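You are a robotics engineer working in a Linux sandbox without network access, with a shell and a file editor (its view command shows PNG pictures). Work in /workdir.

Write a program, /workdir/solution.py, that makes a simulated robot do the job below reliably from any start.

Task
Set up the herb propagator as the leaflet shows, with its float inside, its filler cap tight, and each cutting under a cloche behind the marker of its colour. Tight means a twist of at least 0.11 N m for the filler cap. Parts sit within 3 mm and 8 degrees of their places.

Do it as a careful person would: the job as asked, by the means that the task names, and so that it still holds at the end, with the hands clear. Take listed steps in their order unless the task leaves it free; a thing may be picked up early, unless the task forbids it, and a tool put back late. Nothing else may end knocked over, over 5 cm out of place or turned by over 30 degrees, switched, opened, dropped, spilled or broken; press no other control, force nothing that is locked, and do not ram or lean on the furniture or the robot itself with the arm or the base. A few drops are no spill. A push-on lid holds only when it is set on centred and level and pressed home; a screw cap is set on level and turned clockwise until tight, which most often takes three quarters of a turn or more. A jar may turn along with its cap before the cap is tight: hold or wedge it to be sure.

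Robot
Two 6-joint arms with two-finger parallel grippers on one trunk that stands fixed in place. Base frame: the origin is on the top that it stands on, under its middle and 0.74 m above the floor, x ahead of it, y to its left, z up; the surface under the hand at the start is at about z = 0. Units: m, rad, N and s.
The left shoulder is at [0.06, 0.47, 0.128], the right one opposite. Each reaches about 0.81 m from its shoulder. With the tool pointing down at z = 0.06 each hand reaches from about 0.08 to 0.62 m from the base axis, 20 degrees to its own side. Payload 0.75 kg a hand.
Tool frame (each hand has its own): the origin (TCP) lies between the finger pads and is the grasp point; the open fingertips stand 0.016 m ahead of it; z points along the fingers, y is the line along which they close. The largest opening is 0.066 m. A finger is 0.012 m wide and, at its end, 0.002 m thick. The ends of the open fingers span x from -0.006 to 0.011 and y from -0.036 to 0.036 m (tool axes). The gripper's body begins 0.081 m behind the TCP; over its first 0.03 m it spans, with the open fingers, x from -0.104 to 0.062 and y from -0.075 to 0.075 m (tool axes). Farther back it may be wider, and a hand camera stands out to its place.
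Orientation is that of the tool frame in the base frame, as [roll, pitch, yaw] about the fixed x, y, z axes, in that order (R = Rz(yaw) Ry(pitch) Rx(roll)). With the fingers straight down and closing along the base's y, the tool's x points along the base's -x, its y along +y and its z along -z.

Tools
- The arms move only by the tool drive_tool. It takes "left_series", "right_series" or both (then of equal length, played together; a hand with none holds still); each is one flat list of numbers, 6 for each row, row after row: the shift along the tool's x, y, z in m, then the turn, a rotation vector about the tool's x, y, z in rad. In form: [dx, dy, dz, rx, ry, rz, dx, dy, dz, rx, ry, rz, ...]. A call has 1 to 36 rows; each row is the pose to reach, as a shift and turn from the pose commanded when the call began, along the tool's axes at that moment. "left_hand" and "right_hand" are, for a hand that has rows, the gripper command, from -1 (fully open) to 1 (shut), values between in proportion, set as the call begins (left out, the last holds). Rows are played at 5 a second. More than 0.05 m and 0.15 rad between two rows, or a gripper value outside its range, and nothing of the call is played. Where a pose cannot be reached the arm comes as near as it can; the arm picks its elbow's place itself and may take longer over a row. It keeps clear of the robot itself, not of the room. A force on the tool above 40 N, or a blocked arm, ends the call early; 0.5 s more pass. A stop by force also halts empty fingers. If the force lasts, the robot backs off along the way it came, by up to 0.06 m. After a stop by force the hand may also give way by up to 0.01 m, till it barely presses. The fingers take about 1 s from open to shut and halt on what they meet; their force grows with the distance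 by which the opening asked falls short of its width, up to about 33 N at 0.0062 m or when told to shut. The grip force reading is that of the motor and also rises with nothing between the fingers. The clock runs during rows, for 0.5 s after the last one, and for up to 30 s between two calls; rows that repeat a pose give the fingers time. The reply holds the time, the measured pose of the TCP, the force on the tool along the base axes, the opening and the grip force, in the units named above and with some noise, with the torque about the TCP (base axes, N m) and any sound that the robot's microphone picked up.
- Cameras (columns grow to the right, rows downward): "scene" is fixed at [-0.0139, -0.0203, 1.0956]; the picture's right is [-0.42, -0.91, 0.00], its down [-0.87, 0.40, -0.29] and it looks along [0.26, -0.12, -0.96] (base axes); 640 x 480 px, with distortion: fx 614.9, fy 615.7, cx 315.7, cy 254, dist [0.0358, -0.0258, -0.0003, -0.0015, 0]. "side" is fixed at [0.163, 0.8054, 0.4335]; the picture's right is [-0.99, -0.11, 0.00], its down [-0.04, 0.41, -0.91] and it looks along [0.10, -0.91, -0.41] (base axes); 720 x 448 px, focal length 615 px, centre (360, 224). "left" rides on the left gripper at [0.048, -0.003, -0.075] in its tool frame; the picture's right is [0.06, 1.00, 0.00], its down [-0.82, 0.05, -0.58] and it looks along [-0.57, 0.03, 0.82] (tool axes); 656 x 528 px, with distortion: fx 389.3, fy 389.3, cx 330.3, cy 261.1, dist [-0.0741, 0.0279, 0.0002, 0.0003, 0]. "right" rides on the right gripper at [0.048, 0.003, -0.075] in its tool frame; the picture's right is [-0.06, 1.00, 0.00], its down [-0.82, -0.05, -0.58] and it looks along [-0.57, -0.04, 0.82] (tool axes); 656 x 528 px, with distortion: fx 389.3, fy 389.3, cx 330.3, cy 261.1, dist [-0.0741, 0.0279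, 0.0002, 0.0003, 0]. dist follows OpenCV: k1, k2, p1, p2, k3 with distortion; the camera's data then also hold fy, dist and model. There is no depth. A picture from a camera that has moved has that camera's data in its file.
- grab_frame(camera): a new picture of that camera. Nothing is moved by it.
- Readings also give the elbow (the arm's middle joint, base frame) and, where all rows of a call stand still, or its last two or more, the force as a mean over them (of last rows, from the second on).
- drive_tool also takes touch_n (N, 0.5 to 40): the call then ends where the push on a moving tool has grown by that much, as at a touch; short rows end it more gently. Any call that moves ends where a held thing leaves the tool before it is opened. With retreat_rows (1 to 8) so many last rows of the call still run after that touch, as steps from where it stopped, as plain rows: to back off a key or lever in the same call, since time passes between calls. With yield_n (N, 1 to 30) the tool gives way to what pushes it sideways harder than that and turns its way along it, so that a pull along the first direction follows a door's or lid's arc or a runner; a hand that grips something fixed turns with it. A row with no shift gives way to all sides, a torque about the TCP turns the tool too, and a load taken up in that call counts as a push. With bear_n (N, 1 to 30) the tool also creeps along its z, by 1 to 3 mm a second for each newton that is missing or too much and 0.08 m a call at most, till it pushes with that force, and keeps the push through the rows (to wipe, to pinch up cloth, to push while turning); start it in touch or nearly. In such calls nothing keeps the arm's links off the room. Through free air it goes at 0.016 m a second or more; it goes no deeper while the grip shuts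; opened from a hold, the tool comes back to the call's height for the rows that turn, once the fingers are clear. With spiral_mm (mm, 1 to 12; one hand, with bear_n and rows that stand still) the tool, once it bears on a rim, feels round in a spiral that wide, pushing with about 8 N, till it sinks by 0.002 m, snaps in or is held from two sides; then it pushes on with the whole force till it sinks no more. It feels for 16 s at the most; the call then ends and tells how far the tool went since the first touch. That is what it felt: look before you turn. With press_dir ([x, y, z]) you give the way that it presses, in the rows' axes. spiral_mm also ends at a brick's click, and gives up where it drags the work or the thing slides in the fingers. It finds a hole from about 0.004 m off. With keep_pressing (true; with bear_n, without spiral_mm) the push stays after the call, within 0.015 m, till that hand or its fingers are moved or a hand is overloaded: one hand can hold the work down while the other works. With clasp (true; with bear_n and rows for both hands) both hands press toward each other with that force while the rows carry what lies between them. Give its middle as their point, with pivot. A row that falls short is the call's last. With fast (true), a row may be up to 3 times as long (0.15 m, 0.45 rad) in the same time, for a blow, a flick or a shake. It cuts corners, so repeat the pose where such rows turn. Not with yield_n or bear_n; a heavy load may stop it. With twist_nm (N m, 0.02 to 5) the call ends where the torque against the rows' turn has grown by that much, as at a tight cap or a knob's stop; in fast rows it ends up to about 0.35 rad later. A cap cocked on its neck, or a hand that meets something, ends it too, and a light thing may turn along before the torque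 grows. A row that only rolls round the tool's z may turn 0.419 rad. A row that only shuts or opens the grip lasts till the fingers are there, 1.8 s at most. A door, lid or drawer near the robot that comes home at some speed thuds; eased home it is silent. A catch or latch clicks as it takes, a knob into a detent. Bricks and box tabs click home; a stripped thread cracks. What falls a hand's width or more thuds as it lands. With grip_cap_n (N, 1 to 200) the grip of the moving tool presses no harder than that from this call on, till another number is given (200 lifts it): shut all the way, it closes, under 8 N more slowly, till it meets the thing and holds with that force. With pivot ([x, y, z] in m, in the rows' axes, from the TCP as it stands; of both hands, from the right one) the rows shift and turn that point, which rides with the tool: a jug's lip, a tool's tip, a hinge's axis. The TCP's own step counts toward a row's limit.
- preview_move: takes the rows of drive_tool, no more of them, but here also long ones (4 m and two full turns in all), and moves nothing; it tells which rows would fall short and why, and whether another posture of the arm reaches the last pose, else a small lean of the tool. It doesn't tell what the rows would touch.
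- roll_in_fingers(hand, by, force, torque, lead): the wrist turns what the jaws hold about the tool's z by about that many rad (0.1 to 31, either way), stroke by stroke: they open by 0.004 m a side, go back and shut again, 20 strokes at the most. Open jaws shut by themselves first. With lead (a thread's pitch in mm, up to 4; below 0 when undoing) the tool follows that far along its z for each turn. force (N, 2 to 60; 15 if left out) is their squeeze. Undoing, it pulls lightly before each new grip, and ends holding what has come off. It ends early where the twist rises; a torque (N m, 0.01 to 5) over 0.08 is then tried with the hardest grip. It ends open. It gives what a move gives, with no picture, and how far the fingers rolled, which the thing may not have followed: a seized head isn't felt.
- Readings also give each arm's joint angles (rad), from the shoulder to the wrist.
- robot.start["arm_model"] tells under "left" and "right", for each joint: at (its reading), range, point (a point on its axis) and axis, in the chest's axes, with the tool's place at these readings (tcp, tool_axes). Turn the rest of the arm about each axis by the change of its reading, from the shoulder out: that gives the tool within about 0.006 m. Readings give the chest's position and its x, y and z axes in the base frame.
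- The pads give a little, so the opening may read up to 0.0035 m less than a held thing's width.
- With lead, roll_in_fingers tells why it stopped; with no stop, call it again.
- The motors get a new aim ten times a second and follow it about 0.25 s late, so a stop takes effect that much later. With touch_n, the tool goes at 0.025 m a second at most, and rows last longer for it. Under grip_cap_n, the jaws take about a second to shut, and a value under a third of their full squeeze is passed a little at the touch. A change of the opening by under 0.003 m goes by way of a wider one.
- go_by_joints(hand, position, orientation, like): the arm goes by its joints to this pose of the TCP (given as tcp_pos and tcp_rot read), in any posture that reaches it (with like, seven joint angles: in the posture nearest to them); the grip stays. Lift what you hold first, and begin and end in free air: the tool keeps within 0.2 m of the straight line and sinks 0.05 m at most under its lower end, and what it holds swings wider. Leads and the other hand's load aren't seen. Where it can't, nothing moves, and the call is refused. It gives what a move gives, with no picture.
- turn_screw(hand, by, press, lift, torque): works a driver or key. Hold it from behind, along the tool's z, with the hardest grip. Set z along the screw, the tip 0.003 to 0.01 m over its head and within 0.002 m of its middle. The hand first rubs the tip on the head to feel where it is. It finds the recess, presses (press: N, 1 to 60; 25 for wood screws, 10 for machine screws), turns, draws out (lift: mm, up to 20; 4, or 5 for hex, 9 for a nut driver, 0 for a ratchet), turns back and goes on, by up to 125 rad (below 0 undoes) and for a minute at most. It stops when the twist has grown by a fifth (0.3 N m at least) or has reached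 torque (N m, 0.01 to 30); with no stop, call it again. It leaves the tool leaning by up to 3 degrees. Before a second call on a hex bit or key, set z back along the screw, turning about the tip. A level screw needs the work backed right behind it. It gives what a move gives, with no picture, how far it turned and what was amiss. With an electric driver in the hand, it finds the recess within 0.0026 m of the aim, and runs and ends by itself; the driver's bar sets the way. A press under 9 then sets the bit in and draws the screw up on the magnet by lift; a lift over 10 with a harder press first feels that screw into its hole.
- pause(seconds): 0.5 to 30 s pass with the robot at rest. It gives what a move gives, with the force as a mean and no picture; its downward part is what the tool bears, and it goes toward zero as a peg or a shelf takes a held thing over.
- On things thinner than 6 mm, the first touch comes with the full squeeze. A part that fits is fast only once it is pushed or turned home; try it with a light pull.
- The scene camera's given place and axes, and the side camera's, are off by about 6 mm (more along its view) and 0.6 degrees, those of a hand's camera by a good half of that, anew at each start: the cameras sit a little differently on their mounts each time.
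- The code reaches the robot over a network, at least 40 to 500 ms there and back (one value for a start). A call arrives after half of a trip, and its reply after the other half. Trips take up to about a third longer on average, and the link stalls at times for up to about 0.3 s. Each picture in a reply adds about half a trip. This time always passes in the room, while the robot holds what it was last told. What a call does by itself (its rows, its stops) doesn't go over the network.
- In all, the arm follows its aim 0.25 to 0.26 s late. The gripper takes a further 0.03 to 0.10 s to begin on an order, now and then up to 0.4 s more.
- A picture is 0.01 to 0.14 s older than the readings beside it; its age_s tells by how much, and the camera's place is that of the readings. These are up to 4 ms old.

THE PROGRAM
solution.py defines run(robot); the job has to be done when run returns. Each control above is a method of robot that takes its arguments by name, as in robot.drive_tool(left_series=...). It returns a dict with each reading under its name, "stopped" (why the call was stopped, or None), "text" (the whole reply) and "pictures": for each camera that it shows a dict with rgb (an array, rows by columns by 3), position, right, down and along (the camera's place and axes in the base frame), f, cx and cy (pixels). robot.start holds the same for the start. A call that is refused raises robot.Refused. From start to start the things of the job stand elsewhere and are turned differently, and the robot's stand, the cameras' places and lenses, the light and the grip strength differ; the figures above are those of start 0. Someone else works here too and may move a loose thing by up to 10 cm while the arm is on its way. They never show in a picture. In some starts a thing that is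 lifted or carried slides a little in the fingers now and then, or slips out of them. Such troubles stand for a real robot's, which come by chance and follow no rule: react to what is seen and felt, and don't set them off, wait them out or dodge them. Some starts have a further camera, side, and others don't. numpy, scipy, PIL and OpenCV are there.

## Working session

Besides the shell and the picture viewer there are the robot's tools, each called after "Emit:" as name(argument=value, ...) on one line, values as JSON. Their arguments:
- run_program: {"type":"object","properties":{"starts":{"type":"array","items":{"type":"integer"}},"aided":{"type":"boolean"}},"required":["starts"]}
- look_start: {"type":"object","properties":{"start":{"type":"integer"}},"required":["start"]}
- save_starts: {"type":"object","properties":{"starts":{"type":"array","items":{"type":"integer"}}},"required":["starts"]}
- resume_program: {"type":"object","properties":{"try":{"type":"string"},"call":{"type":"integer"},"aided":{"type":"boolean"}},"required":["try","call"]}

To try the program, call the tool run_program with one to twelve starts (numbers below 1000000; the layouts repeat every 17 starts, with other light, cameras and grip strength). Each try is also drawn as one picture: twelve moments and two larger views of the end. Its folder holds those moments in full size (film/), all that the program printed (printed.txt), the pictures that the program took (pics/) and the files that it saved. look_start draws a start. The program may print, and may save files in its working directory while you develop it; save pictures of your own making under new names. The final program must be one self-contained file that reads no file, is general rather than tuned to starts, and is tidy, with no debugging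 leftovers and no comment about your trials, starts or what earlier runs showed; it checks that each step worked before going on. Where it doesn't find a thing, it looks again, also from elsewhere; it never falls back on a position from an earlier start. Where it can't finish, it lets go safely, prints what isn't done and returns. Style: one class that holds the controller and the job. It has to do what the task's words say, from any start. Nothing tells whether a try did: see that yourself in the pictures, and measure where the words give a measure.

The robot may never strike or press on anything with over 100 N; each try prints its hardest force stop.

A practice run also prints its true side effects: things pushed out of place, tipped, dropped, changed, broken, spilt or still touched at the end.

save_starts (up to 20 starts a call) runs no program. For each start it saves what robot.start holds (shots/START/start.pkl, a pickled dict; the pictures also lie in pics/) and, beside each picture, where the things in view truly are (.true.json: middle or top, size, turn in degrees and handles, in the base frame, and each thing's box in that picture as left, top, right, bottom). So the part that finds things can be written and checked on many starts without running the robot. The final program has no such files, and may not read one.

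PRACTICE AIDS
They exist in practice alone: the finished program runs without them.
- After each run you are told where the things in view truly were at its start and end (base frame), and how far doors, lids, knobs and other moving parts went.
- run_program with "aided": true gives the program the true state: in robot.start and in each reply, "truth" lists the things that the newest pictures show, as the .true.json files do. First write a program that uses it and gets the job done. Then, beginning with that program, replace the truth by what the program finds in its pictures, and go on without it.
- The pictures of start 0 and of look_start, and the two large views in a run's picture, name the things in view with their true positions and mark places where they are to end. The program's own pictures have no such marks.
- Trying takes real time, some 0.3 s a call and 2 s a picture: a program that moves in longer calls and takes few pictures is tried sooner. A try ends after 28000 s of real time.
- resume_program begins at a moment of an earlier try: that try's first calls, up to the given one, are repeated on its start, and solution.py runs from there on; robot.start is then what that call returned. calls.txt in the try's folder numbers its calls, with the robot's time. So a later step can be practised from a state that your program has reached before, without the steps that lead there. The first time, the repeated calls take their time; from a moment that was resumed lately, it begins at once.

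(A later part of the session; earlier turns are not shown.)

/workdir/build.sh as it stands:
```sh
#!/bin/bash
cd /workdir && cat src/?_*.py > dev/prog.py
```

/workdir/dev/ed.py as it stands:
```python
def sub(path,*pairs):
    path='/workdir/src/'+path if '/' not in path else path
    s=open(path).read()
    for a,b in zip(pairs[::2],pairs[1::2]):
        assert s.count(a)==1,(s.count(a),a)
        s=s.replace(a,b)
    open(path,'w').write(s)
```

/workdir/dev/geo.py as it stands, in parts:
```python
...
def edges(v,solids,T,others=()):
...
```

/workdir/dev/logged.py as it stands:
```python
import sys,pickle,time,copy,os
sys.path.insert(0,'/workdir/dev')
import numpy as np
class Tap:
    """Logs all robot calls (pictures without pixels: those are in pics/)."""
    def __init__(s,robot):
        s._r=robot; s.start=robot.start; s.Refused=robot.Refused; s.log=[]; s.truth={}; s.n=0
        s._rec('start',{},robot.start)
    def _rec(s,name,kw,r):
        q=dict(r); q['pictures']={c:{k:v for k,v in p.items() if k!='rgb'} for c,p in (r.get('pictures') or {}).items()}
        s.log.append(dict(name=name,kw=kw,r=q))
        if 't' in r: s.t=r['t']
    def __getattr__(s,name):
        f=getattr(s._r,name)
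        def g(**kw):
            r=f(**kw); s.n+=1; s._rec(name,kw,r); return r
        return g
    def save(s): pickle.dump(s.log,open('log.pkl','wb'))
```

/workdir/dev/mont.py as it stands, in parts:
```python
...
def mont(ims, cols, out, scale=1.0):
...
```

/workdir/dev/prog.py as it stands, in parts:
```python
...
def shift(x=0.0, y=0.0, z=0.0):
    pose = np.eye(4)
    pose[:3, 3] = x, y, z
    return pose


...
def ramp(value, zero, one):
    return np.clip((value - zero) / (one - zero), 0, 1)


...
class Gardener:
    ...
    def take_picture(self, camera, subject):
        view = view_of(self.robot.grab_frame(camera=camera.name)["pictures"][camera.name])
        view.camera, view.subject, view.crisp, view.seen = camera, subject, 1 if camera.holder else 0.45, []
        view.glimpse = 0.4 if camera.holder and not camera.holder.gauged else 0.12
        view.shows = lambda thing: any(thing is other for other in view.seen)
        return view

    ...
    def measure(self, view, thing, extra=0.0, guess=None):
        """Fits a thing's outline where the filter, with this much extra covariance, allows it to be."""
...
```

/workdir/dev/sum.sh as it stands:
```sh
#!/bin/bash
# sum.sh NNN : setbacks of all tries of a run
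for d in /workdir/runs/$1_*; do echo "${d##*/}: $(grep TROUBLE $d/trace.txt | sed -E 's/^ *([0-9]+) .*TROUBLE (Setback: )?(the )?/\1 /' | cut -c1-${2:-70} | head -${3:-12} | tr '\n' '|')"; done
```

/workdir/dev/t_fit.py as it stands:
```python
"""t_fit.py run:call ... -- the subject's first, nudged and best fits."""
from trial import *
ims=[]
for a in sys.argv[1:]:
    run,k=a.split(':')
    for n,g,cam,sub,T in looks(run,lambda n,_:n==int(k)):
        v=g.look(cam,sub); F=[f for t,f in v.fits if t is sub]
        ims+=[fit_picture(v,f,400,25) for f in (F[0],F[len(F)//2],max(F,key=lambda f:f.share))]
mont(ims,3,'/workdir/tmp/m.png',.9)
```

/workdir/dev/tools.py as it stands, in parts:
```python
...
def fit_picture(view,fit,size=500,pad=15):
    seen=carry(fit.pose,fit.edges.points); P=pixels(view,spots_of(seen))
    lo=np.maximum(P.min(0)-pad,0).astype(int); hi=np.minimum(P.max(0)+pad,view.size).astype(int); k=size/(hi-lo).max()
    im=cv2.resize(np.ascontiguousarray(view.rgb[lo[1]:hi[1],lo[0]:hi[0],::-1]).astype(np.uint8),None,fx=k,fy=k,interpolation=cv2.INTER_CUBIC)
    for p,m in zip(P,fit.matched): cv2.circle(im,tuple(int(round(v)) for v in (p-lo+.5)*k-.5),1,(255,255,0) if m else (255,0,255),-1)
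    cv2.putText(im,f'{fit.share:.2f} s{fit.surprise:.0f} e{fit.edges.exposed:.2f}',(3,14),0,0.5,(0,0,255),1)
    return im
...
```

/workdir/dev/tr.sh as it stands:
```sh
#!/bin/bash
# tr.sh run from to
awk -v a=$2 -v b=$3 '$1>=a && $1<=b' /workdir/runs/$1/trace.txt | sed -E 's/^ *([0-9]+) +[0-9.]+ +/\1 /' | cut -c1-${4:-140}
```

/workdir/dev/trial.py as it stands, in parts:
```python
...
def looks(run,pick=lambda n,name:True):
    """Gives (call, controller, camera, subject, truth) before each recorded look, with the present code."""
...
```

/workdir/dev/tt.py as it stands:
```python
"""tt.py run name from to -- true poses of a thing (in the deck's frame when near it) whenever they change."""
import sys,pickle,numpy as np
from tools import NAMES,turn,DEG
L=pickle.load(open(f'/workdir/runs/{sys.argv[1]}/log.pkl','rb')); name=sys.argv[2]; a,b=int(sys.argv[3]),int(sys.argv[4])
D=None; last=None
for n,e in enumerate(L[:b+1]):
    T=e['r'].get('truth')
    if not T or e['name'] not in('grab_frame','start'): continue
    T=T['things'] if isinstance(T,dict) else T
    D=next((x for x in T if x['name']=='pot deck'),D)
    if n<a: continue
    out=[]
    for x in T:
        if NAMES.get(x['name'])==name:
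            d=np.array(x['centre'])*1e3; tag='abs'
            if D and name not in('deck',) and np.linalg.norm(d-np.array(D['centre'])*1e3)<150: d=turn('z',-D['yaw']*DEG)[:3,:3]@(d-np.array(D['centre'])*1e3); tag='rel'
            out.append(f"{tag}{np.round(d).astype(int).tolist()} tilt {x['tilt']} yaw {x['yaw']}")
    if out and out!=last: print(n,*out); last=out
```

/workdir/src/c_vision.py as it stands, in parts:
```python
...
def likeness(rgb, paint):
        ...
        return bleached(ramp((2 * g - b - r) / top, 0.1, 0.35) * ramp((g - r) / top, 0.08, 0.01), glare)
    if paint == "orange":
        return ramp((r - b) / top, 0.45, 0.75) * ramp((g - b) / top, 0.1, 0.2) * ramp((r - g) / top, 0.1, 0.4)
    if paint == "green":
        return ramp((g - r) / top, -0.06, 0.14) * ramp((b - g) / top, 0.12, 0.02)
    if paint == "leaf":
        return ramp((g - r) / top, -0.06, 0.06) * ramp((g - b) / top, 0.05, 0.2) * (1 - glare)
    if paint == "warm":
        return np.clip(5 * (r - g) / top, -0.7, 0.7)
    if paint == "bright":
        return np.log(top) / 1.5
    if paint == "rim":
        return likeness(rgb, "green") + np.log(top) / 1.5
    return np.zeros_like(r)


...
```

Emit:
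run_program(starts=[103,104,106,108,111,113,116,118], aided=true)

```text
start 103: the program ran to its end; ended at 1140 s after 750 calls; force stops 0; side effects: none; picture: runs/026_start103/film.png
truly, at the start (base frame, m): stoneware trough middle [0.205, -0.01, 0.031], turned 10.0 degrees; level float middle [0.162, 0.342, 0.048], turned -86.0 degrees; pot deck middle [0.342, 0.268, 0.034], turned -86.0 degrees; net pot middle [0.511, -0.354, 0.024], turned -77.0 degrees; basil cutting middle [0.263, -0.347, 0.047], turned -96.0 degrees; basil marker middle [0.182, -0.258, 0.034], turned -96.0 degrees; cloche middle [0.197, 0.271, 0.051], turned -86.0 degrees; net pot middle [0.224, -0.467, 0.024], turned -137.0 degrees; sage cutting middle [0.28, -0.188, 0.047], turned -96.0 degrees; sage marker middle [0.174, -0.333, 0.034], turned -96.0 degrees; cloche middle [0.163, 0.176, 0.051], turned -86.0 degrees; net pot middle [0.418, -0.479, 0.024], turned -137.0 degrees; oregano cutting middle [0.271, -0.267, 0.047], turned -96.0 degrees; oregano marker middle [0.19, -0.184, 0.034], turned -96.0 degrees; cloche middle [0.25, 0.187, 0.051], turned -86.0 degrees; filler cap middle [0.222, 0.346, 0.016], turned -86.0 degrees
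truly, at the end (base frame, m): stoneware trough middle [0.205, -0.011, 0.031], turned 10.0 degrees; level float middle [0.248, -0.033, 0.046], turned -100.0 degrees; pot deck middle [0.206, -0.012, 0.072], turned 10.0 degrees; net pot middle [0.276, 0.021, 0.056], turned 66.0 degrees; basil cutting middle [0.129, -0.007, 0.091], turned -47.0 degrees; basil marker middle [0.138, -0.065, 0.094], turned 10.0 degrees; cloche middle [0.202, 0.007, 0.111], turned -175.0 degrees; net pot middle [0.203, 0.007, 0.056], turned -81.0 degrees; sage cutting middle [0.202, 0.007, 0.091], turned -95.0 degrees; sage marker middle [0.213, -0.05, 0.094], turned 10.0 degrees; cloche middle [0.276, 0.02, 0.111], turned -86.0 degrees; net pot middle [0.129, -0.007, 0.056], turned -33.0 degrees; oregano cutting middle [0.276, 0.021, 0.091], turned -72.0 degrees; oregano marker middle [0.286, -0.038, 0.094], turned 10.0 degrees; cloche middle [0.128, -0.006, 0.111], turned -108.0 degrees; filler cap middle [0.175, -0.052, 0.085], turned -41.0 degrees
The propagator is set up.
GRADE all within 2 mm
time 1139 calls 750 cpu 158

start 104: the program ran to its end; ended at 940 s after 753 calls; force stops 0; side effects: none; picture: runs/026_start104/film.png
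truly, at the start (base frame, m): stoneware trough middle [0.293, 0.148, 0.031], turned -10.0 degrees; level float middle [0.235, 0.466, 0.048], turned -90.0 degrees; pot deck middle [0.43, 0.469, 0.029], turned 91.0 degrees; net pot middle [0.1, -0.154, 0.024], turned 139.0 degrees; basil cutting middle [0.327, -0.254, 0.047], turned -92.0 degrees; basil marker middle [0.24, -0.171, 0.034], turned -92.0 degrees; cloche middle [0.265, 0.394, 0.051], turned -90.0 degrees; net pot middle [0.549, -0.243, 0.024], turned 22.0 degrees; sage cutting middle [0.332, -0.095, 0.047], turned -92.0 degrees; sage marker middle [0.237, -0.246, 0.034], turned -92.0 degrees; cloche middle [0.226, 0.301, 0.051], turned -90.0 degrees; net pot middle [0.144, -0.05, 0.021], turned -132.0 degrees; oregano cutting middle [0.31, -0.18, 0.047], turned -68.0 degrees; oregano marker middle [0.242, -0.096, 0.034], turned -92.0 degrees; cloche middle [0.314, 0.307, 0.051], turned -90.0 degrees; filler cap middle [0.295, 0.467, 0.016], turned -90.0 degrees
truly, at the end (base frame, m): stoneware trough middle [0.293, 0.147, 0.031], turned -10.0 degrees; level float middle [0.326, 0.112, 0.046], turned -134.0 degrees; pot deck middle [0.294, 0.147, 0.072], turned -10.0 degrees; net pot middle [0.224, 0.179, 0.056], turned 171.0 degrees; basil cutting middle [0.224, 0.179, 0.091], turned 162.0 degrees; basil marker middle [0.213, 0.121, 0.094], turned -10.0 degrees; cloche middle [0.223, 0.179, 0.111], turned -136.0 degrees; net pot middle [0.297, 0.166, 0.056], turned 8.0 degrees; sage cutting middle [0.298, 0.167, 0.091], turned 85.0 degrees; sage marker middle [0.287, 0.106, 0.094], turned -10.0 degrees; cloche middle [0.297, 0.167, 0.111], turned -94.0 degrees; net pot middle [0.371, 0.153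, 0.056], turned -111.0 degrees; oregano cutting middle [0.371, 0.154, 0.091], turned -112.0 degrees; oregano marker middle [0.361, 0.097, 0.094], turned -10.0 degrees; cloche middle [0.37, 0.154, 0.111], turned -98.0 degrees; filler cap middle [0.251, 0.12, 0.085], turned -18.0 degrees
The propagator is set up.
GRADE blue marker 1.6/6, yellow marker 2.4/3
time 939 calls 753 cpu 148

start 106: the program ran to its end; ended at 1468 s after 1088 calls; force stops 0; side effects: none; picture: runs/026_start106/film.png
truly, at the start (base frame, m): stoneware trough middle [0.257, -0.007, 0.031], turned 176.0 degrees; level float middle [0.176, 0.367, 0.048], turned -90.0 degrees; pot deck middle [0.352, 0.283, 0.034], turned -90.0 degrees; net pot middle [0.412, -0.28, 0.032], turned 119.0 degrees; basil cutting middle [0.285, -0.37, 0.047], turned -90.0 degrees; basil marker middle [0.195, -0.29, 0.034], turned -90.0 degrees; cloche middle [0.206, 0.294, 0.051], turned -90.0 degrees; net pot middle [0.058, -0.303, 0.024], turned 90.0 degrees; sage cutting middle [0.285, -0.21, 0.047], turned -90.0 degrees; sage marker middle [0.195, -0.365, 0.034], turned -90.0 degrees; cloche middle [0.167, 0.202, 0.051], turned -90.0 degrees; net pot middle [0.32, -0.136, 0.024], turned 100.0 degrees; oregano cutting middle [0.3, -0.299, 0.047], turned 14.0 degrees; oregano marker middle [0.195, -0.215, 0.034], turned -90.0 degrees; cloche middle [0.255, 0.207, 0.051], turned -90.0 degrees; filler cap middle [0.236, 0.367, 0.016], turned -90.0 degrees
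truly, at the end (base frame, m): stoneware trough middle [0.258, -0.008, 0.031], turned 175.0 degrees; level float middle [0.223, 0.025, 0.046], turned -122.0 degrees; pot deck middle [0.257, -0.008, 0.072], turned 176.0 degrees; net pot middle [0.256, -0.026, 0.056], turned 123.0 degrees; basil cutting middle [0.33, -0.032, 0.091], turned -81.0 degrees; basil marker middle [0.336, 0.026, 0.094], turned 176.0 degrees; cloche middle [0.181, -0.02, 0.111], turned -125.0 degrees; net pot middle [0.331, -0.033, 0.056], turned 85.0 degrees; sage cutting middle [0.256, -0.026, 0.091], turned -104.0 degrees; sage marker middle [0.261, 0.033, 0.094], turned 176.0 degrees; cloche middle [0.331, -0.032, 0.111], turned -88.0 degrees; net pot middle [0.181, -0.021, 0.056], turned 63.0 degrees; oregano cutting middle [0.18, -0.021, 0.091], turned 37.0 degrees; oregano marker middle [0.186, 0.038, 0.094], turned 175.0 degrees; cloche middle [0.255, -0.027, 0.111], turned -96.0 degrees; filler cap middle [0.297, 0.023, 0.085], turned -4.0 degrees
The propagator is set up.
GRADE all within 2 mm
time 1468 calls 1088 cpu 291

start 108: the program ran to its end; ended at 1737 s after 1124 calls; force stops 0; side effects: none; picture: runs/026_start108/film.png
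truly, at the start (base frame, m): stoneware trough middle [0.261, 0.05, 0.031], turned 112.0 degrees; level float middle [0.221, 0.418, 0.048], turned -89.0 degrees; pot deck middle [0.398, 0.335, 0.034], turned -89.0 degrees; net pot middle [0.2, -0.439, 0.024], turned 113.0 degrees; basil cutting middle [0.335, -0.32, 0.047], turned -90.0 degrees; basil marker middle [0.245, -0.24, 0.034], turned -90.0 degrees; cloche middle [0.253, 0.345, 0.051], turned -89.0 degrees; net pot middle [0.549, -0.253, 0.024], turned -29.0 degrees; sage cutting middle [0.335, -0.16, 0.047], turned -90.0 degrees; sage marker middle [0.245, -0.315, 0.034], turned -90.0 degrees; cloche middle [0.214, 0.252, 0.051], turned -89.0 degrees; net pot middle [0.42, -0.231, 0.032], turned -150.0 degrees; oregano cutting middle [0.335, -0.24, 0.047], turned -90.0 degrees; oregano marker middle [0.245, -0.165, 0.034], turned -90.0 degrees; cloche middle [0.302, 0.259, 0.051], turned -89.0 degrees; filler cap middle [0.281, 0.418, 0.016], turned -89.0 degrees
truly, at the end (base frame, m): stoneware trough middle [0.261, 0.049, 0.031], turned 112.0 degrees; level float middle [0.276, 0.096, 0.046], turned -132.0 degrees; pot deck middle [0.262, 0.049, 0.072], turned 113.0 degrees; net pot middle [0.214, 0.11, 0.056], turned -59.0 degrees; basil cutting middle [0.273, -0.028, 0.091], turned -33.0 degrees; basil marker middle [0.245, -0.24, 0.034], turned -90.0 degrees; cloche middle [0.274, -0.029, 0.111], turned -125.0 degrees; net pot middle [0.244, 0.04, 0.056], turned -56.0 degrees; sage cutting middle [0.244, 0.041, 0.091], turned 50.0 degrees; sage marker middle [0.245, -0.315, 0.034], turned -90.0 degrees; cloche middle [0.12, -0.123, 0.043], turned -126.0 degrees; net pot middle [0.273, -0.028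, 0.056], turned -124.0 degrees; oregano cutting middle [0.215, 0.11, 0.091], turned 152.0 degrees; oregano marker middle [0.245, -0.165, 0.034], turned -90.0 degrees; cloche middle [0.273, -0.029, 0.176], turned 136.0 degrees; filler cap middle [0.307, 0.027, 0.085], turned -11.0 degrees
Not done: put the cloche in, put the cloche in, pu
GRADE red marker 256.9/0, cloche 76.5/0, blue marker 388.1/0, cloche 151.5/0, yellow marker 305.6/0
time 1736 calls 1124 cpu 448

start 111: the program ran to its end; ended at 1370 s after 914 calls; force stops 0; side effects: none; picture: runs/026_start111/film.png
truly, at the start (base frame, m): stoneware trough middle [0.237, -0.038, 0.031], turned -14.0 degrees; level float middle [0.226, 0.325, 0.048], turned -90.0 degrees; pot deck middle [0.401, 0.24, 0.034], turned -90.0 degrees; net pot middle [0.589, -0.307, 0.024], turned 0.0 degrees; basil cutting middle [0.308, -0.378, 0.047], turned -122.0 degrees; basil marker middle [0.229, -0.282, 0.034], turned -97.0 degrees; cloche middle [0.256, 0.252, 0.051], turned -90.0 degrees; net pot middle [0.186, -0.252, 0.032], turned -95.0 degrees; sage cutting middle [0.328, -0.214, 0.047], turned -97.0 degrees; sage marker middle [0.22, -0.357, 0.034], turned -97.0 degrees; cloche middle [0.216, 0.16, 0.051], turned -90.0 degrees; net pot middle [0.508, -0.352, 0.024], turned -146.0 degrees; oregano cutting middle [0.318, -0.293, 0.047], turned -97.0 degrees; oregano marker middle [0.238, -0.208, 0.034], turned -97.0 degrees; cloche middle [0.304, 0.165, 0.051], turned -90.0 degrees; filler cap middle [0.297, 0.326, 0.016], turned -144.0 degrees
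truly, at the end (base frame, m): stoneware trough middle [0.237, -0.038, 0.031], turned -14.0 degrees; level float middle [0.265, -0.076, 0.046], turned -122.0 degrees; pot deck middle [0.236, -0.039, 0.072], turned -14.0 degrees; net pot middle [0.313, -0.039, 0.056], turned 126.0 degrees; basil cutting middle [0.167, -0.004, 0.091], turned -113.0 degrees; basil marker middle [0.154, -0.062, 0.094], turned -15.0 degrees; cloche middle [0.24, -0.021, 0.111], turned -108.0 degrees; net pot middle [0.24, -0.02, 0.056], turned -74.0 degrees; sage cutting middle [0.24, -0.02, 0.091], turned -80.0 degrees; sage marker middle [0.227, -0.079, 0.094], turned -15.0 degrees; cloche middle [0.313, -0.039, 0.111], turned -82.0 degrees; net pot middle [0.167, -0.003, 0.056], turned -82.0 degrees; oregano cutting middle [0.313, -0.038, 0.091], turned -92.0 degrees; oregano marker middle [0.3, -0.095, 0.094], turned -14.0 degrees; cloche middle [0.168, -0.003, 0.111], turned -119.0 degrees; filler cap middle [0.191, -0.063, 0.085], turned -126.0 degrees
The propagator is set up.
GRADE red marker 2.4/4
time 1369 calls 914 cpu 155

start 113: the program ran to its end; ended at 1184 s after 857 calls; force stops 0; side effects: none; picture: runs/026_start113/film.png
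truly, at the start (base frame, m): stoneware trough middle [0.32, 0.04, 0.031], turned -84.0 degrees; level float middle [0.173, 0.414, 0.048], turned -86.0 degrees; pot deck middle [0.353, 0.339, 0.034], turned -86.0 degrees; net pot middle [0.093, -0.244, 0.021], turned 96.0 degrees; basil cutting middle [0.285, -0.32, 0.047], turned -90.0 degrees; basil marker middle [0.195, -0.24, 0.034], turned -90.0 degrees; cloche middle [0.189, 0.337, 0.051], turned 8.0 degrees; net pot middle [0.145, -0.036, 0.024], turned 139.0 degrees; sage cutting middle [0.285, -0.16, 0.047], turned -90.0 degrees; sage marker middle [0.195, -0.315, 0.034], turned -90.0 degrees; cloche middle [0.173, 0.248, 0.051], turned -86.0 degrees; net pot middle [0.277, -0.429, 0.021], turned -34.0 degrees; oregano cutting middle [0.285, -0.24, 0.047], turned -90.0 degrees; oregano marker middle [0.195, -0.165, 0.034], turned -90.0 degrees; cloche middle [0.261, 0.259, 0.051], turned -86.0 degrees; filler cap middle [0.233, 0.417, 0.016], turned -86.0 degrees
truly, at the end (base frame, m): stoneware trough middle [0.321, 0.04, 0.031], turned -84.0 degrees; level float middle [0.295, 0.0, 0.046], turned 22.0 degrees; pot deck middle [0.32, 0.039, 0.072], turned -84.0 degrees; net pot middle [0.338, 0.041, 0.056], turned 77.0 degrees; basil cutting middle [0.332, 0.117, 0.091], turned -139.0 degrees; basil marker middle [0.273, 0.11, 0.094], turned -85.0 degrees; cloche middle [0.338, 0.042, 0.111], turned -5.0 degrees; net pot middle [0.332, 0.116, 0.056], turned -140.0 degrees; sage cutting middle [0.339, 0.041, 0.091], turned 61.0 degrees; sage marker middle [0.28, 0.035, 0.094], turned -85.0 degrees; cloche middle [0.332, 0.116, 0.111], turned -74.0 degrees; net pot middle [0.347, -0.034, 0.056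], turned 169.0 degrees; oregano cutting middle [0.346, -0.033, 0.091], turned -85.0 degrees; oregano marker middle [0.288, -0.039, 0.094], turned -85.0 degrees; cloche middle [0.347, -0.035, 0.111], turned -110.0 degrees; filler cap middle [0.282, 0.073, 0.085], turned -169.0 degrees
The propagator is set up.
GRADE all within 2 mm
time 1184 calls 857 cpu 193

start 116: the program ran to its end; ended at 991 s after 763 calls; force stops 0; side effects: none; picture: runs/026_start116/film.png
truly, at the start (base frame, m): stoneware trough middle [0.181, 0.048, 0.031], turned 92.0 degrees; level float middle [0.22, 0.41, 0.048], turned -88.0 degrees; pot deck middle [0.397, 0.33, 0.034], turned -88.0 degrees; net pot middle [0.562, -0.326, 0.024], turned -71.0 degrees; basil cutting middle [0.326, -0.308, 0.047], turned -92.0 degrees; basil marker middle [0.239, -0.224, 0.034], turned -92.0 degrees; cloche middle [0.252, 0.337, 0.051], turned -88.0 degrees; net pot middle [0.115, -0.235, 0.024], turned 40.0 degrees; sage cutting middle [0.332, -0.148, 0.047], turned -92.0 degrees; sage marker middle [0.237, -0.299, 0.034], turned -92.0 degrees; cloche middle [0.215, 0.244, 0.051], turned -88.0 degrees; net pot middle [0.438, -0.256, 0.032], turned 163.0 degrees; oregano cutting middle [0.329, -0.227, 0.047], turned -92.0 degrees; oregano marker middle [0.242, -0.15, 0.034], turned -92.0 degrees; cloche middle [0.302, 0.252, 0.051], turned -88.0 degrees; filler cap middle [0.298, 0.403, 0.016], turned -11.0 degrees
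truly, at the end (base frame, m): stoneware trough middle [0.182, 0.044, 0.031], turned 91.0 degrees; level float middle [0.211, 0.082, 0.046], turned -149.0 degrees; pot deck middle [0.183, 0.044, 0.072], turned 91.0 degrees; net pot middle [0.162, 0.118, 0.056], turned -23.0 degrees; basil cutting middle [0.165, -0.03, 0.091], turned -52.0 degrees; basil marker middle [0.225, -0.03, 0.094], turned 91.0 degrees; cloche middle [0.165, -0.031, 0.111], turned -131.0 degrees; net pot middle [0.166, -0.031, 0.056], turned -10.0 degrees; sage cutting middle [0.164, 0.043, 0.091], turned -74.0 degrees; sage marker middle [0.223, 0.045, 0.094], turned 91.0 degrees; cloche middle [0.162, 0.118, 0.111], turned -105.0 degrees; net pot middle [0.164, 0.043, 0.056], turned -79.0 degrees; oregano cutting middle [0.162, 0.117, 0.091], turned 28.0 degrees; oregano marker middle [0.222, 0.12, 0.094], turned 92.0 degrees; cloche middle [0.163, 0.043, 0.111], turned -116.0 degrees; filler cap middle [0.218, 0.007, 0.085], turned 44.0 degrees
The propagator is set up.
GRADE all within 2 mm
time 991 calls 763 cpu 165

start 118: the program ran to its end; ended at 1204 s after 892 calls; force stops 0; side effects: none; picture: runs/026_start118/film.png
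truly, at the start (base frame, m): stoneware trough middle [0.265, 0.021, 0.031], turned -165.0 degrees; level float middle [0.231, 0.411, 0.048], turned -91.0 degrees; pot deck middle [0.404, 0.322, 0.034], turned -91.0 degrees; net pot middle [0.448, -0.156, 0.032], turned 97.0 degrees; basil cutting middle [0.335, -0.32, 0.047], turned -90.0 degrees; basil marker middle [0.245, -0.24, 0.034], turned -90.0 degrees; cloche middle [0.259, 0.337, 0.051], turned -91.0 degrees; net pot middle [0.142, -0.287, 0.021], turned -94.0 degrees; sage cutting middle [0.335, -0.16, 0.047], turned -90.0 degrees; sage marker middle [0.245, -0.315, 0.034], turned -90.0 degrees; cloche middle [0.217, 0.246, 0.051], turned -91.0 degrees; net pot middle [0.534, -0.238, 0.021], turned 46.0 degrees; oregano cutting middle [0.335, -0.24, 0.047], turned -90.0 degrees; oregano marker middle [0.245, -0.165, 0.034], turned -90.0 degrees; cloche middle [0.306, 0.249, 0.051], turned -91.0 degrees; filler cap middle [0.291, 0.409, 0.016], turned -91.0 degrees
truly, at the end (base frame, m): stoneware trough middle [0.266, 0.019, 0.031], turned -165.0 degrees; level float middle [0.222, 0.039, 0.046], turned -144.0 degrees; pot deck middle [0.265, 0.018, 0.072], turned -165.0 degrees; net pot middle [0.343, 0.018, 0.056], turned 177.0 degrees; basil cutting middle [0.343, 0.017, 0.091], turned -71.0 degrees; basil marker middle [0.329, 0.074, 0.094], turned -165.0 degrees; cloche middle [0.197, -0.021, 0.111], turned -124.0 degrees; net pot middle [0.271, 0.0, 0.056], turned 159.0 degrees; sage cutting middle [0.27, 0.0, 0.091], turned -94.0 degrees; sage marker middle [0.255, 0.057, 0.094], turned -166.0 degrees; cloche middle [0.343, 0.019, 0.111], turned -100.0 degrees; net pot middle [0.197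, -0.019, 0.056], turned 53.0 degrees; oregano cutting middle [0.198, -0.019, 0.091], turned -67.0 degrees; oregano marker middle [0.182, 0.038, 0.094], turned -165.0 degrees; cloche middle [0.27, 0.0, 0.111], turned -104.0 degrees; filler cap middle [0.293, 0.061, 0.085], turned -11.0 degrees
The propagator is set up.
GRADE red cutting 2.2/0, red marker 2.8/6
time 1203 calls 892 cpu 157
```

```bash
cd /workdir/dev; ./sum.sh 026 75 30; grep -E "PLAN.*cloche|VERIFY cloche" ../runs/026_start108/trace.txt | cut -c1-110 | head -24
```

```text
026_start103: 518 left arm's move was cut short (stopped in row 8 (left hand): the held t|749 The propagator is set up.|
026_start104: 428 right arm's move was cut short (stopped in row 12 (right hand): the hel|752 The propagator is set up.|
026_start106: 674 yellow marker isn't where it was.|786 yellow marker isn't where it was.|845 red marker doesn't show in its place.|896 red marker doesn't sit right.|933 red marker doesn't go into its place.|963 red marker doesn't show in its place.|1020 red marker doesn't show in its place.|1087 The propagator is set up.|
026_start108: 349 pot isn't where it was.|519 blue cutting doesn't go into its place.|656 cloche doesn't show in its place.|724 cloche doesn't go into its place.|739 cloche doesn't go into its place.|752 cloche doesn't go into its place.|767 cloche doesn't go into its place.|782 cloche doesn't go into its place.|799 cloche doesn't go into its place.|819 cloche doesn't go into its place.|837 cloche doesn't go into its place.|855 cloche doesn't go into its place.|868 cloche doesn't go into its place.|971 cloche doesn't go into its place.|1001 cloche doesn't go into its place.|1015 cloche doesn't go into its place.|1032 cloche doesn't go into its place.|1053 cloche doesn't go into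 its place.|1081 cloche doesn't go into its place.|1098 cloche doesn't go into its place.|1118 cloche doesn't go into its place.|1123 Not done: put the cloche in, put the cloche in, put the cloche in, put|
026_start111: 676 cloche doesn't sit right.|739 cloche doesn't sit right.|913 The propagator is set up.|
026_start113: 63 left arm would fall short.|67 left arm would fall short.|71 left arm would fall short.|76 float isn't where it was.|85 left arm would fall short.|89 left arm would fall short.|93 left arm would fall short.|97 left arm would fall short.|118 left arm's move was cut short (stopped in row 3 (left hand): the held t|127 left arm would fall short.|132 float isn't where it was.|140 left arm would fall short.|856 The propagator is set up.|
026_start116: 762 The propagator is set up.|
026_start118: 239 pot isn't where it was.|691 cloche doesn't sit right.|891 The propagator is set up.|
 603  851.0  PLAN cloche left (0, -20, 0) 0.2 seat [251 348 50]
 656  917.2  VERIFY cloche False [-75.9 19.4 -0.1] rot [-0.1 0.2 -146.0]
 693 1024.0  PLAN cloche left (0, -20, 0) 0.2 seat [212 254 50]
 727 1066.4  PLAN cloche left HELD 0.1 seat [275 -25 255]
 742 1080.2  PLAN cloche left HELD 0.2 seat [275 -26 214]
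 755 1098.0  PLAN cloche left HELD 1.6 seat [273 -25 218]
 770 1116.7  PLAN cloche left HELD 1.6 seat [273 -22 216]
 785 1133.7  PLAN cloche left HELD 1.7 seat [273 -24 215]
 802 1151.7  PLAN cloche left HELD 3.0 seat [274 -28 256]
 822 1170.9  PLAN cloche left HELD 3.0 seat [273 -24 215]
 840 1195.4  PLAN cloche left HELD 3.2 seat [272 -25 256]
 858 1214.6  PLAN cloche left HELD 4.0 seat [273 -27 257]
 870 1232.6  PLAN cloche left HELD 2.1 TABLE [272 -25 176]
 944 1406.5  PLAN cloche left (0, 60, 0) 2.2 seat [300 261 50]
 979 1481.2  PLAN cloche left HELD 1.7 seat [329 555 215]
1004 1522.8  PLAN cloche left HELD 1.6 seat [274 -27 249]
1018 1553.4  PLAN cloche left HELD 2.0 seat [275 -26 254]
1035 1574.9  PLAN cloche left HELD 2.6 seat [273 -27 250]
1061 1627.4  PLAN cloche left HELD 2.8 seat [324 553 215]
1084 1662.3  PLAN cloche left HELD 3.0 seat [272 -24 213]
1104 1696.1  PLAN cloche left HELD 3.6 seat [328 556 219]
```

```bash
cd /workdir/dev && ./tr.sh 026_start108 625 695 3000 | grep -E "look|PLAN|TROUBLE|VERIFY|SURVEY" | sed -E 's/cloche:/c/g' | cut -c1-200;  python tt.py 026_start108 cloche 640 660 | cut -c1-150; python t_fit.py 026_start108:650 026_start108:652 026_start108:654
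```

```text
626 look#141 left  deck:0.83/s0/e0.14 c0.63/s0/e0.80 c0.23/s4/e0.70X c0.32/s2/e0.75X c0.28/s3/e0.71X c0.25/s4/e0.61X c0.35/s2/e0.75X c0.37/s1/e0.73X c0.31/s1/e0.71X c0.20/s1/e0.64X c0.17/s2/e0.56X c0.
638 look#142 left  deck:0.85/s0/e0.19 c0.57/s0/e0.79 c0.13/s5/e0.69X c0.34/s2/e0.73X c0.25/s3/e0.71X c0.18/s5/e0.70X c0.18/s0/e0.85X c0.38/s0/e0.67X c0.25/s1/e0.70X c0.20/s1/e0.65X c0.18/s2/e0.58X c0.
647 look#143 left  deck:0.84/s0/e0.20 c0.49/s0/e0.80 c0.12/s2/e0.70X c0.29/s2/e0.73X c0.19/s2/e0.68X c0.14/s2/e0.67X c0.25/s1/e0.76X c0.33/s1/e0.66X c0.25/s0/e0.68X c0.41/s1/e0.67X c0.17/s5/e0.59X c0.
650 look#144 left  deck:0.89/s0/e0.21 c0.38/s0/e0.93X c0.13/s4/e0.96X c0.21/s0/e0.97X c0.22/s1/e0.96X c0.21/s2/e0.92X c0.41/s1/e1.00X c0.34/s1/e0.89X c0.30/s0/e0.93X c0.31/s1/e0.86X c0.20/s0/e0.87X c0
652 look#145 left  deck:0.88/s0/e0.21 c0.40/s0/e1.00X c0.20/s1/e0.97X c0.20/s0/e0.97X c0.20/s2/e0.95X c0.21/s2/e0.98X c0.37/s1/e1.00X c0.26/s0/e0.88X c0.29/s1/e0.96X c0.29/s1/e0.98X c0.16/s0/e1.00X c0
654 look#146 left  c0.35/s0/e1.00X c0.27/s0/e1.00X c0.27/s1/e0.96X c0.32/s1/e1.00X c0.29/s1/e1.00X c0.26/s1/e0.97X c0.26/s1/e0.95X c0.42/s1/e0.81X c0.32/s0/e0.89X c0.23/s1/e0.97X c0.22/s4/e1.00X c0.21
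656 look#147 left  deck:0.90/s2/e0.41 c0.35/s0/e1.00X c0.26/s0/e0.98X c0.17/s2/e0.96X c0.23/s0/e0.99X c0.20/s1/e0.92X c0.23/s3/e1.00X c0.29/s0/e0.98X c0.30/s1/e0.92X c0.37/s1/e0.90X c0.20/s2/e0.88X c0
656 VERIFY cloche False [-75.9 19.4 -0.1] rot [-0.1 0.2 -146.0]
656 TROUBLE Setback: the cloche doesn't show in its place.
661 look#148 right  deck:0.79/s1/e0.70
663 look#149 scene  deck:0.89/s1/e0.71
665 look#150 left  chg[0.0 -0.0 0.0] tilt0.1
668 look#151 right  deck:0.89/s1/e0.57
670 look#152 right  blue marker:0.41/s3/e0.80X
672 look#153 right  deck:0.71/s0/e0.46
674 look#154 right 
676 look#155 right 
678 look#156 right 
680 look#157 right  deck:0.75/s0/e0.59
683 look#158 left  deck:0.94/s1/e0.60
685 look#159 left  deck:0.58/s1/e0.61X deck:0.83/s1/e0.64
687 look#160 left 
689 look#161 left  leaflet:0.07/s2/e0.66X leaflet:0.07/s2/e0.66X
691 look#162 scene  deck:0.97/s1/e0.66
693 look#163 left  chg[0.0 0.0 -0.0] tilt0.0
693 SURVEY missing, doubt ['cloche'] []
693 PLAN cloche left (0, -20, 0) 0.2 seat [212 254 50]
647 rel[-75, 20, 39] tilt 0 yaw -123.0 abs[214, 252, 51] tilt 0 yaw -89.0 abs[302, 259, 51] tilt 0 yaw -89.0
650 rel[-76, 20, 39] tilt 0 yaw -123.0 abs[214, 252, 51] tilt 0 yaw -89.0 abs[302, 259, 51] tilt 0 yaw -89.0
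```

View /workdir/tmp/m.png

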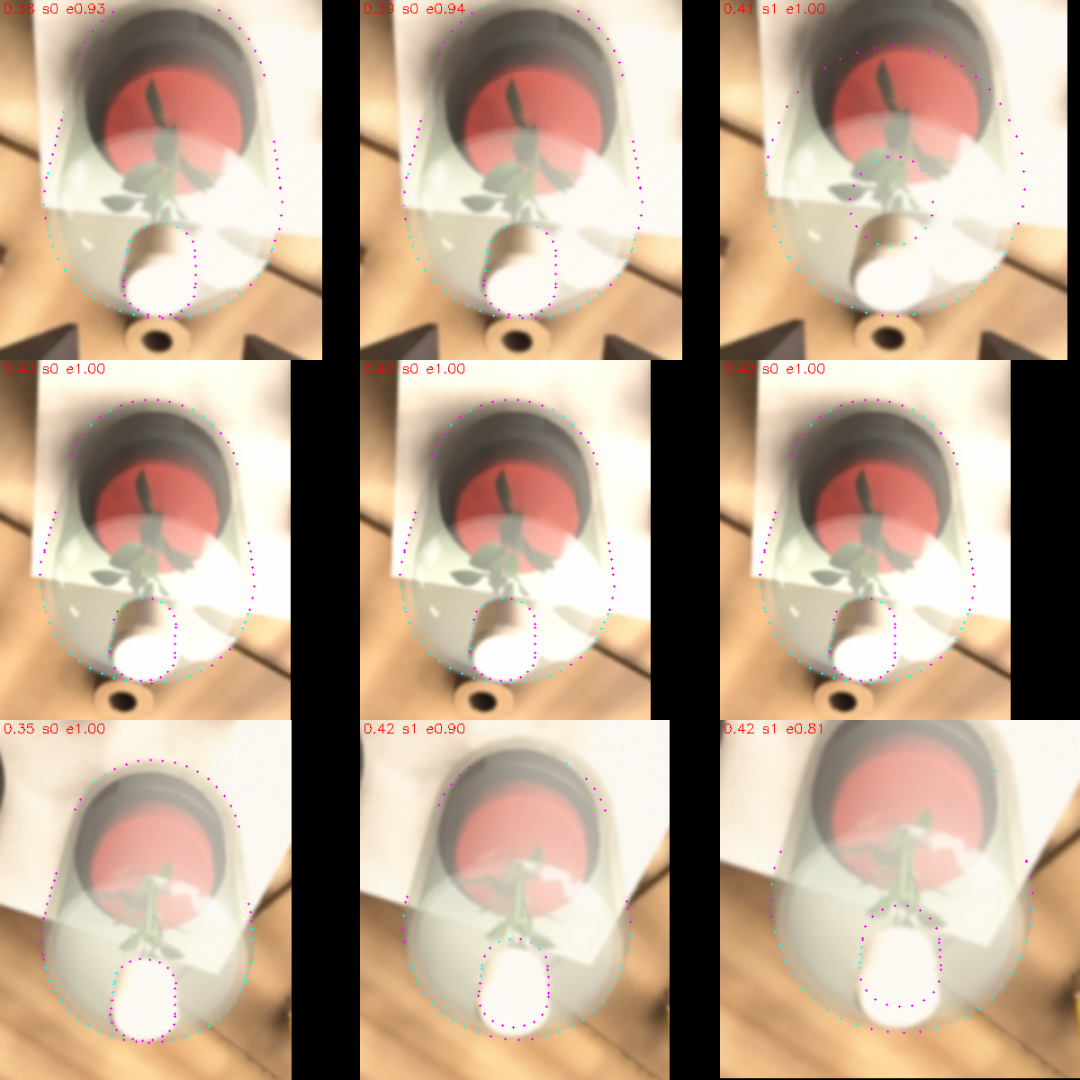

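```bash
cd /workdir/dev && cat t_looks.py; cat > t_share.py <<'EOF'
"""t_share.py kind runs... -- first-fit share of the subject in each recorded look, for variants of a paint map."""
from trial import *
import multiprocessing as mp, importlib
kind=sys.argv[1]; runs=[os.path.basename(d) for a in sys.argv[2:] for d in sorted(glob.glob(f'/workdir/runs/{a}*')) if os.path.exists(d+'/looks.pkl')]
from variants import VARIANTS
def one(run):
    R=[[] for _ in VARIANTS]; W=[[] for _ in VARIANTS]
    for n,g,cam,sub,T in looks(run,lambda n,name:name.endswith(kind)):
        if not sub.found or (run=='026_start108' and n>660): continue
        v=g.take_picture(cam,sub); given=sub.pose
        for i,setup in enumerate(VARIANTS):
            setup(); v.maps={}
            sub.pose=given; f=g.measure(v,sub)
            sub.pose=given@shift(.012,0); w=g.measure(v,sub)
            if f and w: R[i].append(f.share); W[i].append(w.share)
    return run+' '+' | '.join('%.2f %.2f %.2f w%.2f'%(*np.percentile(r,[0,20,50]),max(w)) for r,w in zip(R,W) if r)
with mp.Pool(2) as p:
    for x in p.imap(one,runs): print(x,flush=True)
EOF
cat > variants.py <<'EOF'
import prog,numpy as np
from prog import ramp
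base=prog.likeness
def make(fn):
    def like(rgb,paint):
        r,g,b=np.moveaxis(rgb,-1,0); top=np.maximum(np.maximum(r,g),b)+8
        return base(rgb,paint)+(fn(r,g,b,top) if paint=='warm' else 0)
    def setup(): prog.likeness=like
    return setup
VARIANTS=[make(lambda r,g,b,t:0),make(lambda r,g,b,t:np.log(t)),make(lambda r,g,b,t:0.6*ramp(b,190,245)),make(lambda r,g,b,t:(b/255)**3*1.0)]
EOF
time python t_share.py cloche 025 026
```

```text
"""t_looks.py kind run... -- re-evaluates the looks at a kind of thing; prints those with large errors."""
from trial import *
kind=sys.argv[1]; S=[]
for run in sys.argv[2:]:
    for n,g,cam,sub,T in looks(run,lambda n,name:kind in name and name):
        v=g.look(cam,sub); i=[t is sub for t in g.things].index(True); E=errors(g,T) if T else {}
        F=[f for t,f in getattr(v,'fits',[]) if t is sub]
        if F: S.append((F[0].share,F[0].edges.exposed,len(F)>1,abs(E[i][1]) if i in E else 0))
        if F and (len(F)>1 or i in E and abs(E[i][1])>5):
            print(run,n,sub.name,'held' if hasattr(sub.holder,'offsets') else '',' '.join(f'{f.share:.2f}/e{f.edges.exposed:.2f}' for f in F[:1]+sorted(F[1:],key=lambda f:-f.share)[:3]),'shown' if v.shows(sub) else 'NOT',f3(E[i][0])+' %.0f'%E[i][1] if i in E else '')
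S=np.array(S); print(len(S),'share',np.percentile(S[:,0],[5,25,50]),'exp',np.percentile(S[:,1],[5,25,50]),'hunts',S[:,2].sum(),'tilt err',np.percentile(S[:,3],[50,90]))
025_start32 0.38 0.59 0.70 w0.79 | 0.38 0.63 0.70 w0.79 | 0.46 0.73 0.80 w0.90 | 0.53 0.74 0.82 w0.91
025_start44 0.44 0.59 0.67 w0.18 | 0.54 0.62 0.69 w0.18 | 0.56 0.69 0.75 w0.82 | 0.59 0.70 0.77 w0.84
025_start5 0.43 0.54 0.66 w0.24 | 0.39 0.56 0.65 w0.23 | 0.33 0.58 0.63 w0.22 | 0.31 0.56 0.64 w0.25
025_start56 0.01 0.55 0.65 w0.30 | 0.01 0.58 0.66 w0.38 | 0.01 0.60 0.70 w0.41 | 0.01 0.60 0.72 w0.45
025_start64 0.49 0.65 0.73 w0.19 | 0.57 0.66 0.72 w0.21 | 0.58 0.70 0.77 w0.17 | 0.61 0.71 0.75 w0.18
025_start65 0.61 0.68 0.73 w0.21 | 0.65 0.72 0.75 w0.28 | 0.69 0.74 0.78 w0.22 | 0.68 0.75 0.77 w0.24
025_start67 0.47 0.63 0.73 w0.71 | 0.55 0.64 0.70 w0.82 | 0.49 0.70 0.76 w0.87 | 0.51 0.69 0.76 w0.90
025_start80 0.39 0.49 0.57 w0.33 | 0.47 0.51 0.61 w0.34 | 0.46 0.59 0.70 w0.33 | 0.53 0.64 0.72 w0.33
026_start103 0.64 0.71 0.77 w0.24 | 0.64 0.76 0.81 w0.31 | 0.71 0.77 0.80 w0.28 | 0.71 0.78 0.82 w0.29
026_start104 0.60 0.69 0.75 w0.17 | 0.65 0.68 0.74 w0.21 | 0.66 0.73 0.76 w0.21 | 0.66 0.73 0.76 w0.21
026_start106 0.33 0.48 0.59 w0.19 | 0.34 0.54 0.64 w0.18 | 0.37 0.54 0.68 w0.18 | 0.42 0.59 0.70 w0.18
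026_start108 0.12 0.36 0.53 w0.59 | 0.18 0.45 0.57 w0.57 | 0.12 0.52 0.60 w0.72 | 0.10 0.53 0.62 w0.79
026_start111 0.48 0.65 0.71 w0.59 | 0.50 0.67 0.74 w0.72 | 0.53 0.71 0.76 w0.94 | 0.53 0.72 0.77 w0.94
026_start113 0.58 0.68 0.72 w0.20 | 0.58 0.67 0.72 w0.20 | 0.58 0.68 0.75 w0.19 | 0.54 0.67 0.74 w0.19
026_start116 0.15 0.44 0.59 w0.54 | 0.24 0.52 0.63 w0.56 | 0.16 0.57 0.69 w0.75 | 0.24 0.63 0.72 w0.77
026_start118 0.23 0.68 0.75 w0.20 | 0.12 0.71 0.78 w0.21 | 0.23 0.74 0.80 w0.21 | 0.17 0.74 0.80 w0.21
real	1m37.583s
user	3m5.577s
sys	0m4.389s
```

```bash
cd /workdir/dev && python - <<'EOF'
from ed import sub
sub('c_vision.py','return np.clip(5 * (r - g) / top, -0.7, 0.7)','return np.clip(5 * (r - g) / top, -0.7, 0.7) + (b / 255) ** 3')
EOF
../build.sh; python - <<'EOF'
from trial import *
import collections
S=collections.defaultdict(list); low=[]
for run in '026_start108 026_start106 025_start5 026_start116 025_start80 026_start118 026_start111'.split():
    for n,g,cam,sub,T in looks(run,lambda n,name:name=='cloche'):
        if not sub.found or (run=='026_start108' and n>660): continue
        v=g.take_picture(cam,sub); f=g.measure(v,sub)
        if not f: continue
        for a,b,m,p in zip(*f.edges.paints,f.matched,f.edges.points): S[(p[2]>.0724 and np.hypot(*p[:2])<.01,*sorted([str(a),str(b)]))].append(m)
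        if f.share<.56: low.append((run,n,round(float(f.share),2),fit_picture(v,f,300,15)))
for k,v in sorted(S.items()): print(k,len(v),round(np.mean(v),2))
print([x[:3] for x in low])
mont([x[3] for x in low[:24]],6,'/workdir/tmp/m.png',1)
EOF
```

```text
(np.False_, '', 'glass') 6333 0.85
(np.False_, 'black', 'glass') 470 0.9
(np.False_, 'blue', 'glass') 84 0.96
(np.False_, 'glass', 'green') 2 0.5
(np.False_, 'glass', 'orange') 16 0.62
(np.False_, 'glass', 'paper') 14 0.0
(np.False_, 'glass', 'red') 98 0.9
(np.False_, 'glass', 'warm') 5980 0.73
(np.False_, 'glass', 'yellow') 178 0.83
(np.True_, '', 'white') 327 0.75
(np.True_, 'black', 'white') 1169 0.34
(np.True_, 'glass', 'warm') 6353 0.6
(np.True_, 'paper', 'white') 13 0.69
[('026_start108', 10, 0.1), ('026_start108', 90, 0.18), ('026_start108', 607, 0.55), ('026_start108', 647, 0.53), ('026_start108', 650, 0.53), ('026_start108', 656, 0.51), ('026_start106', 591, 0.5), ('026_start106', 593, 0.54), ('026_start106', 595, 0.55), ('026_start106', 598, 0.51), ('026_start106', 645, 0.49), ('026_start106', 647, 0.47), ('026_start106', 649, 0.42), ('026_start106', 651, 0.45), ('025_start5', 694, 0.56), ('025_start5', 728, 0.53), ('025_start5', 756, 0.54), ('025_start5', 780, 0.53), ('025_start5', 795, 0.31), ('025_start5', 809, 0.54), ('025_start5', 813, 0.49), ('026_start116', 41, 0.24), ('026_start116', 621, 0.4), ('026_start116', 738, 0.54), ('026_start116', 748, 0.55), ('025_start80', 564, 0.55), ('025_start80', 567, 0.53), ('026_start118', 15, 0.17), ('026_start111', 670, 0.53)]
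```

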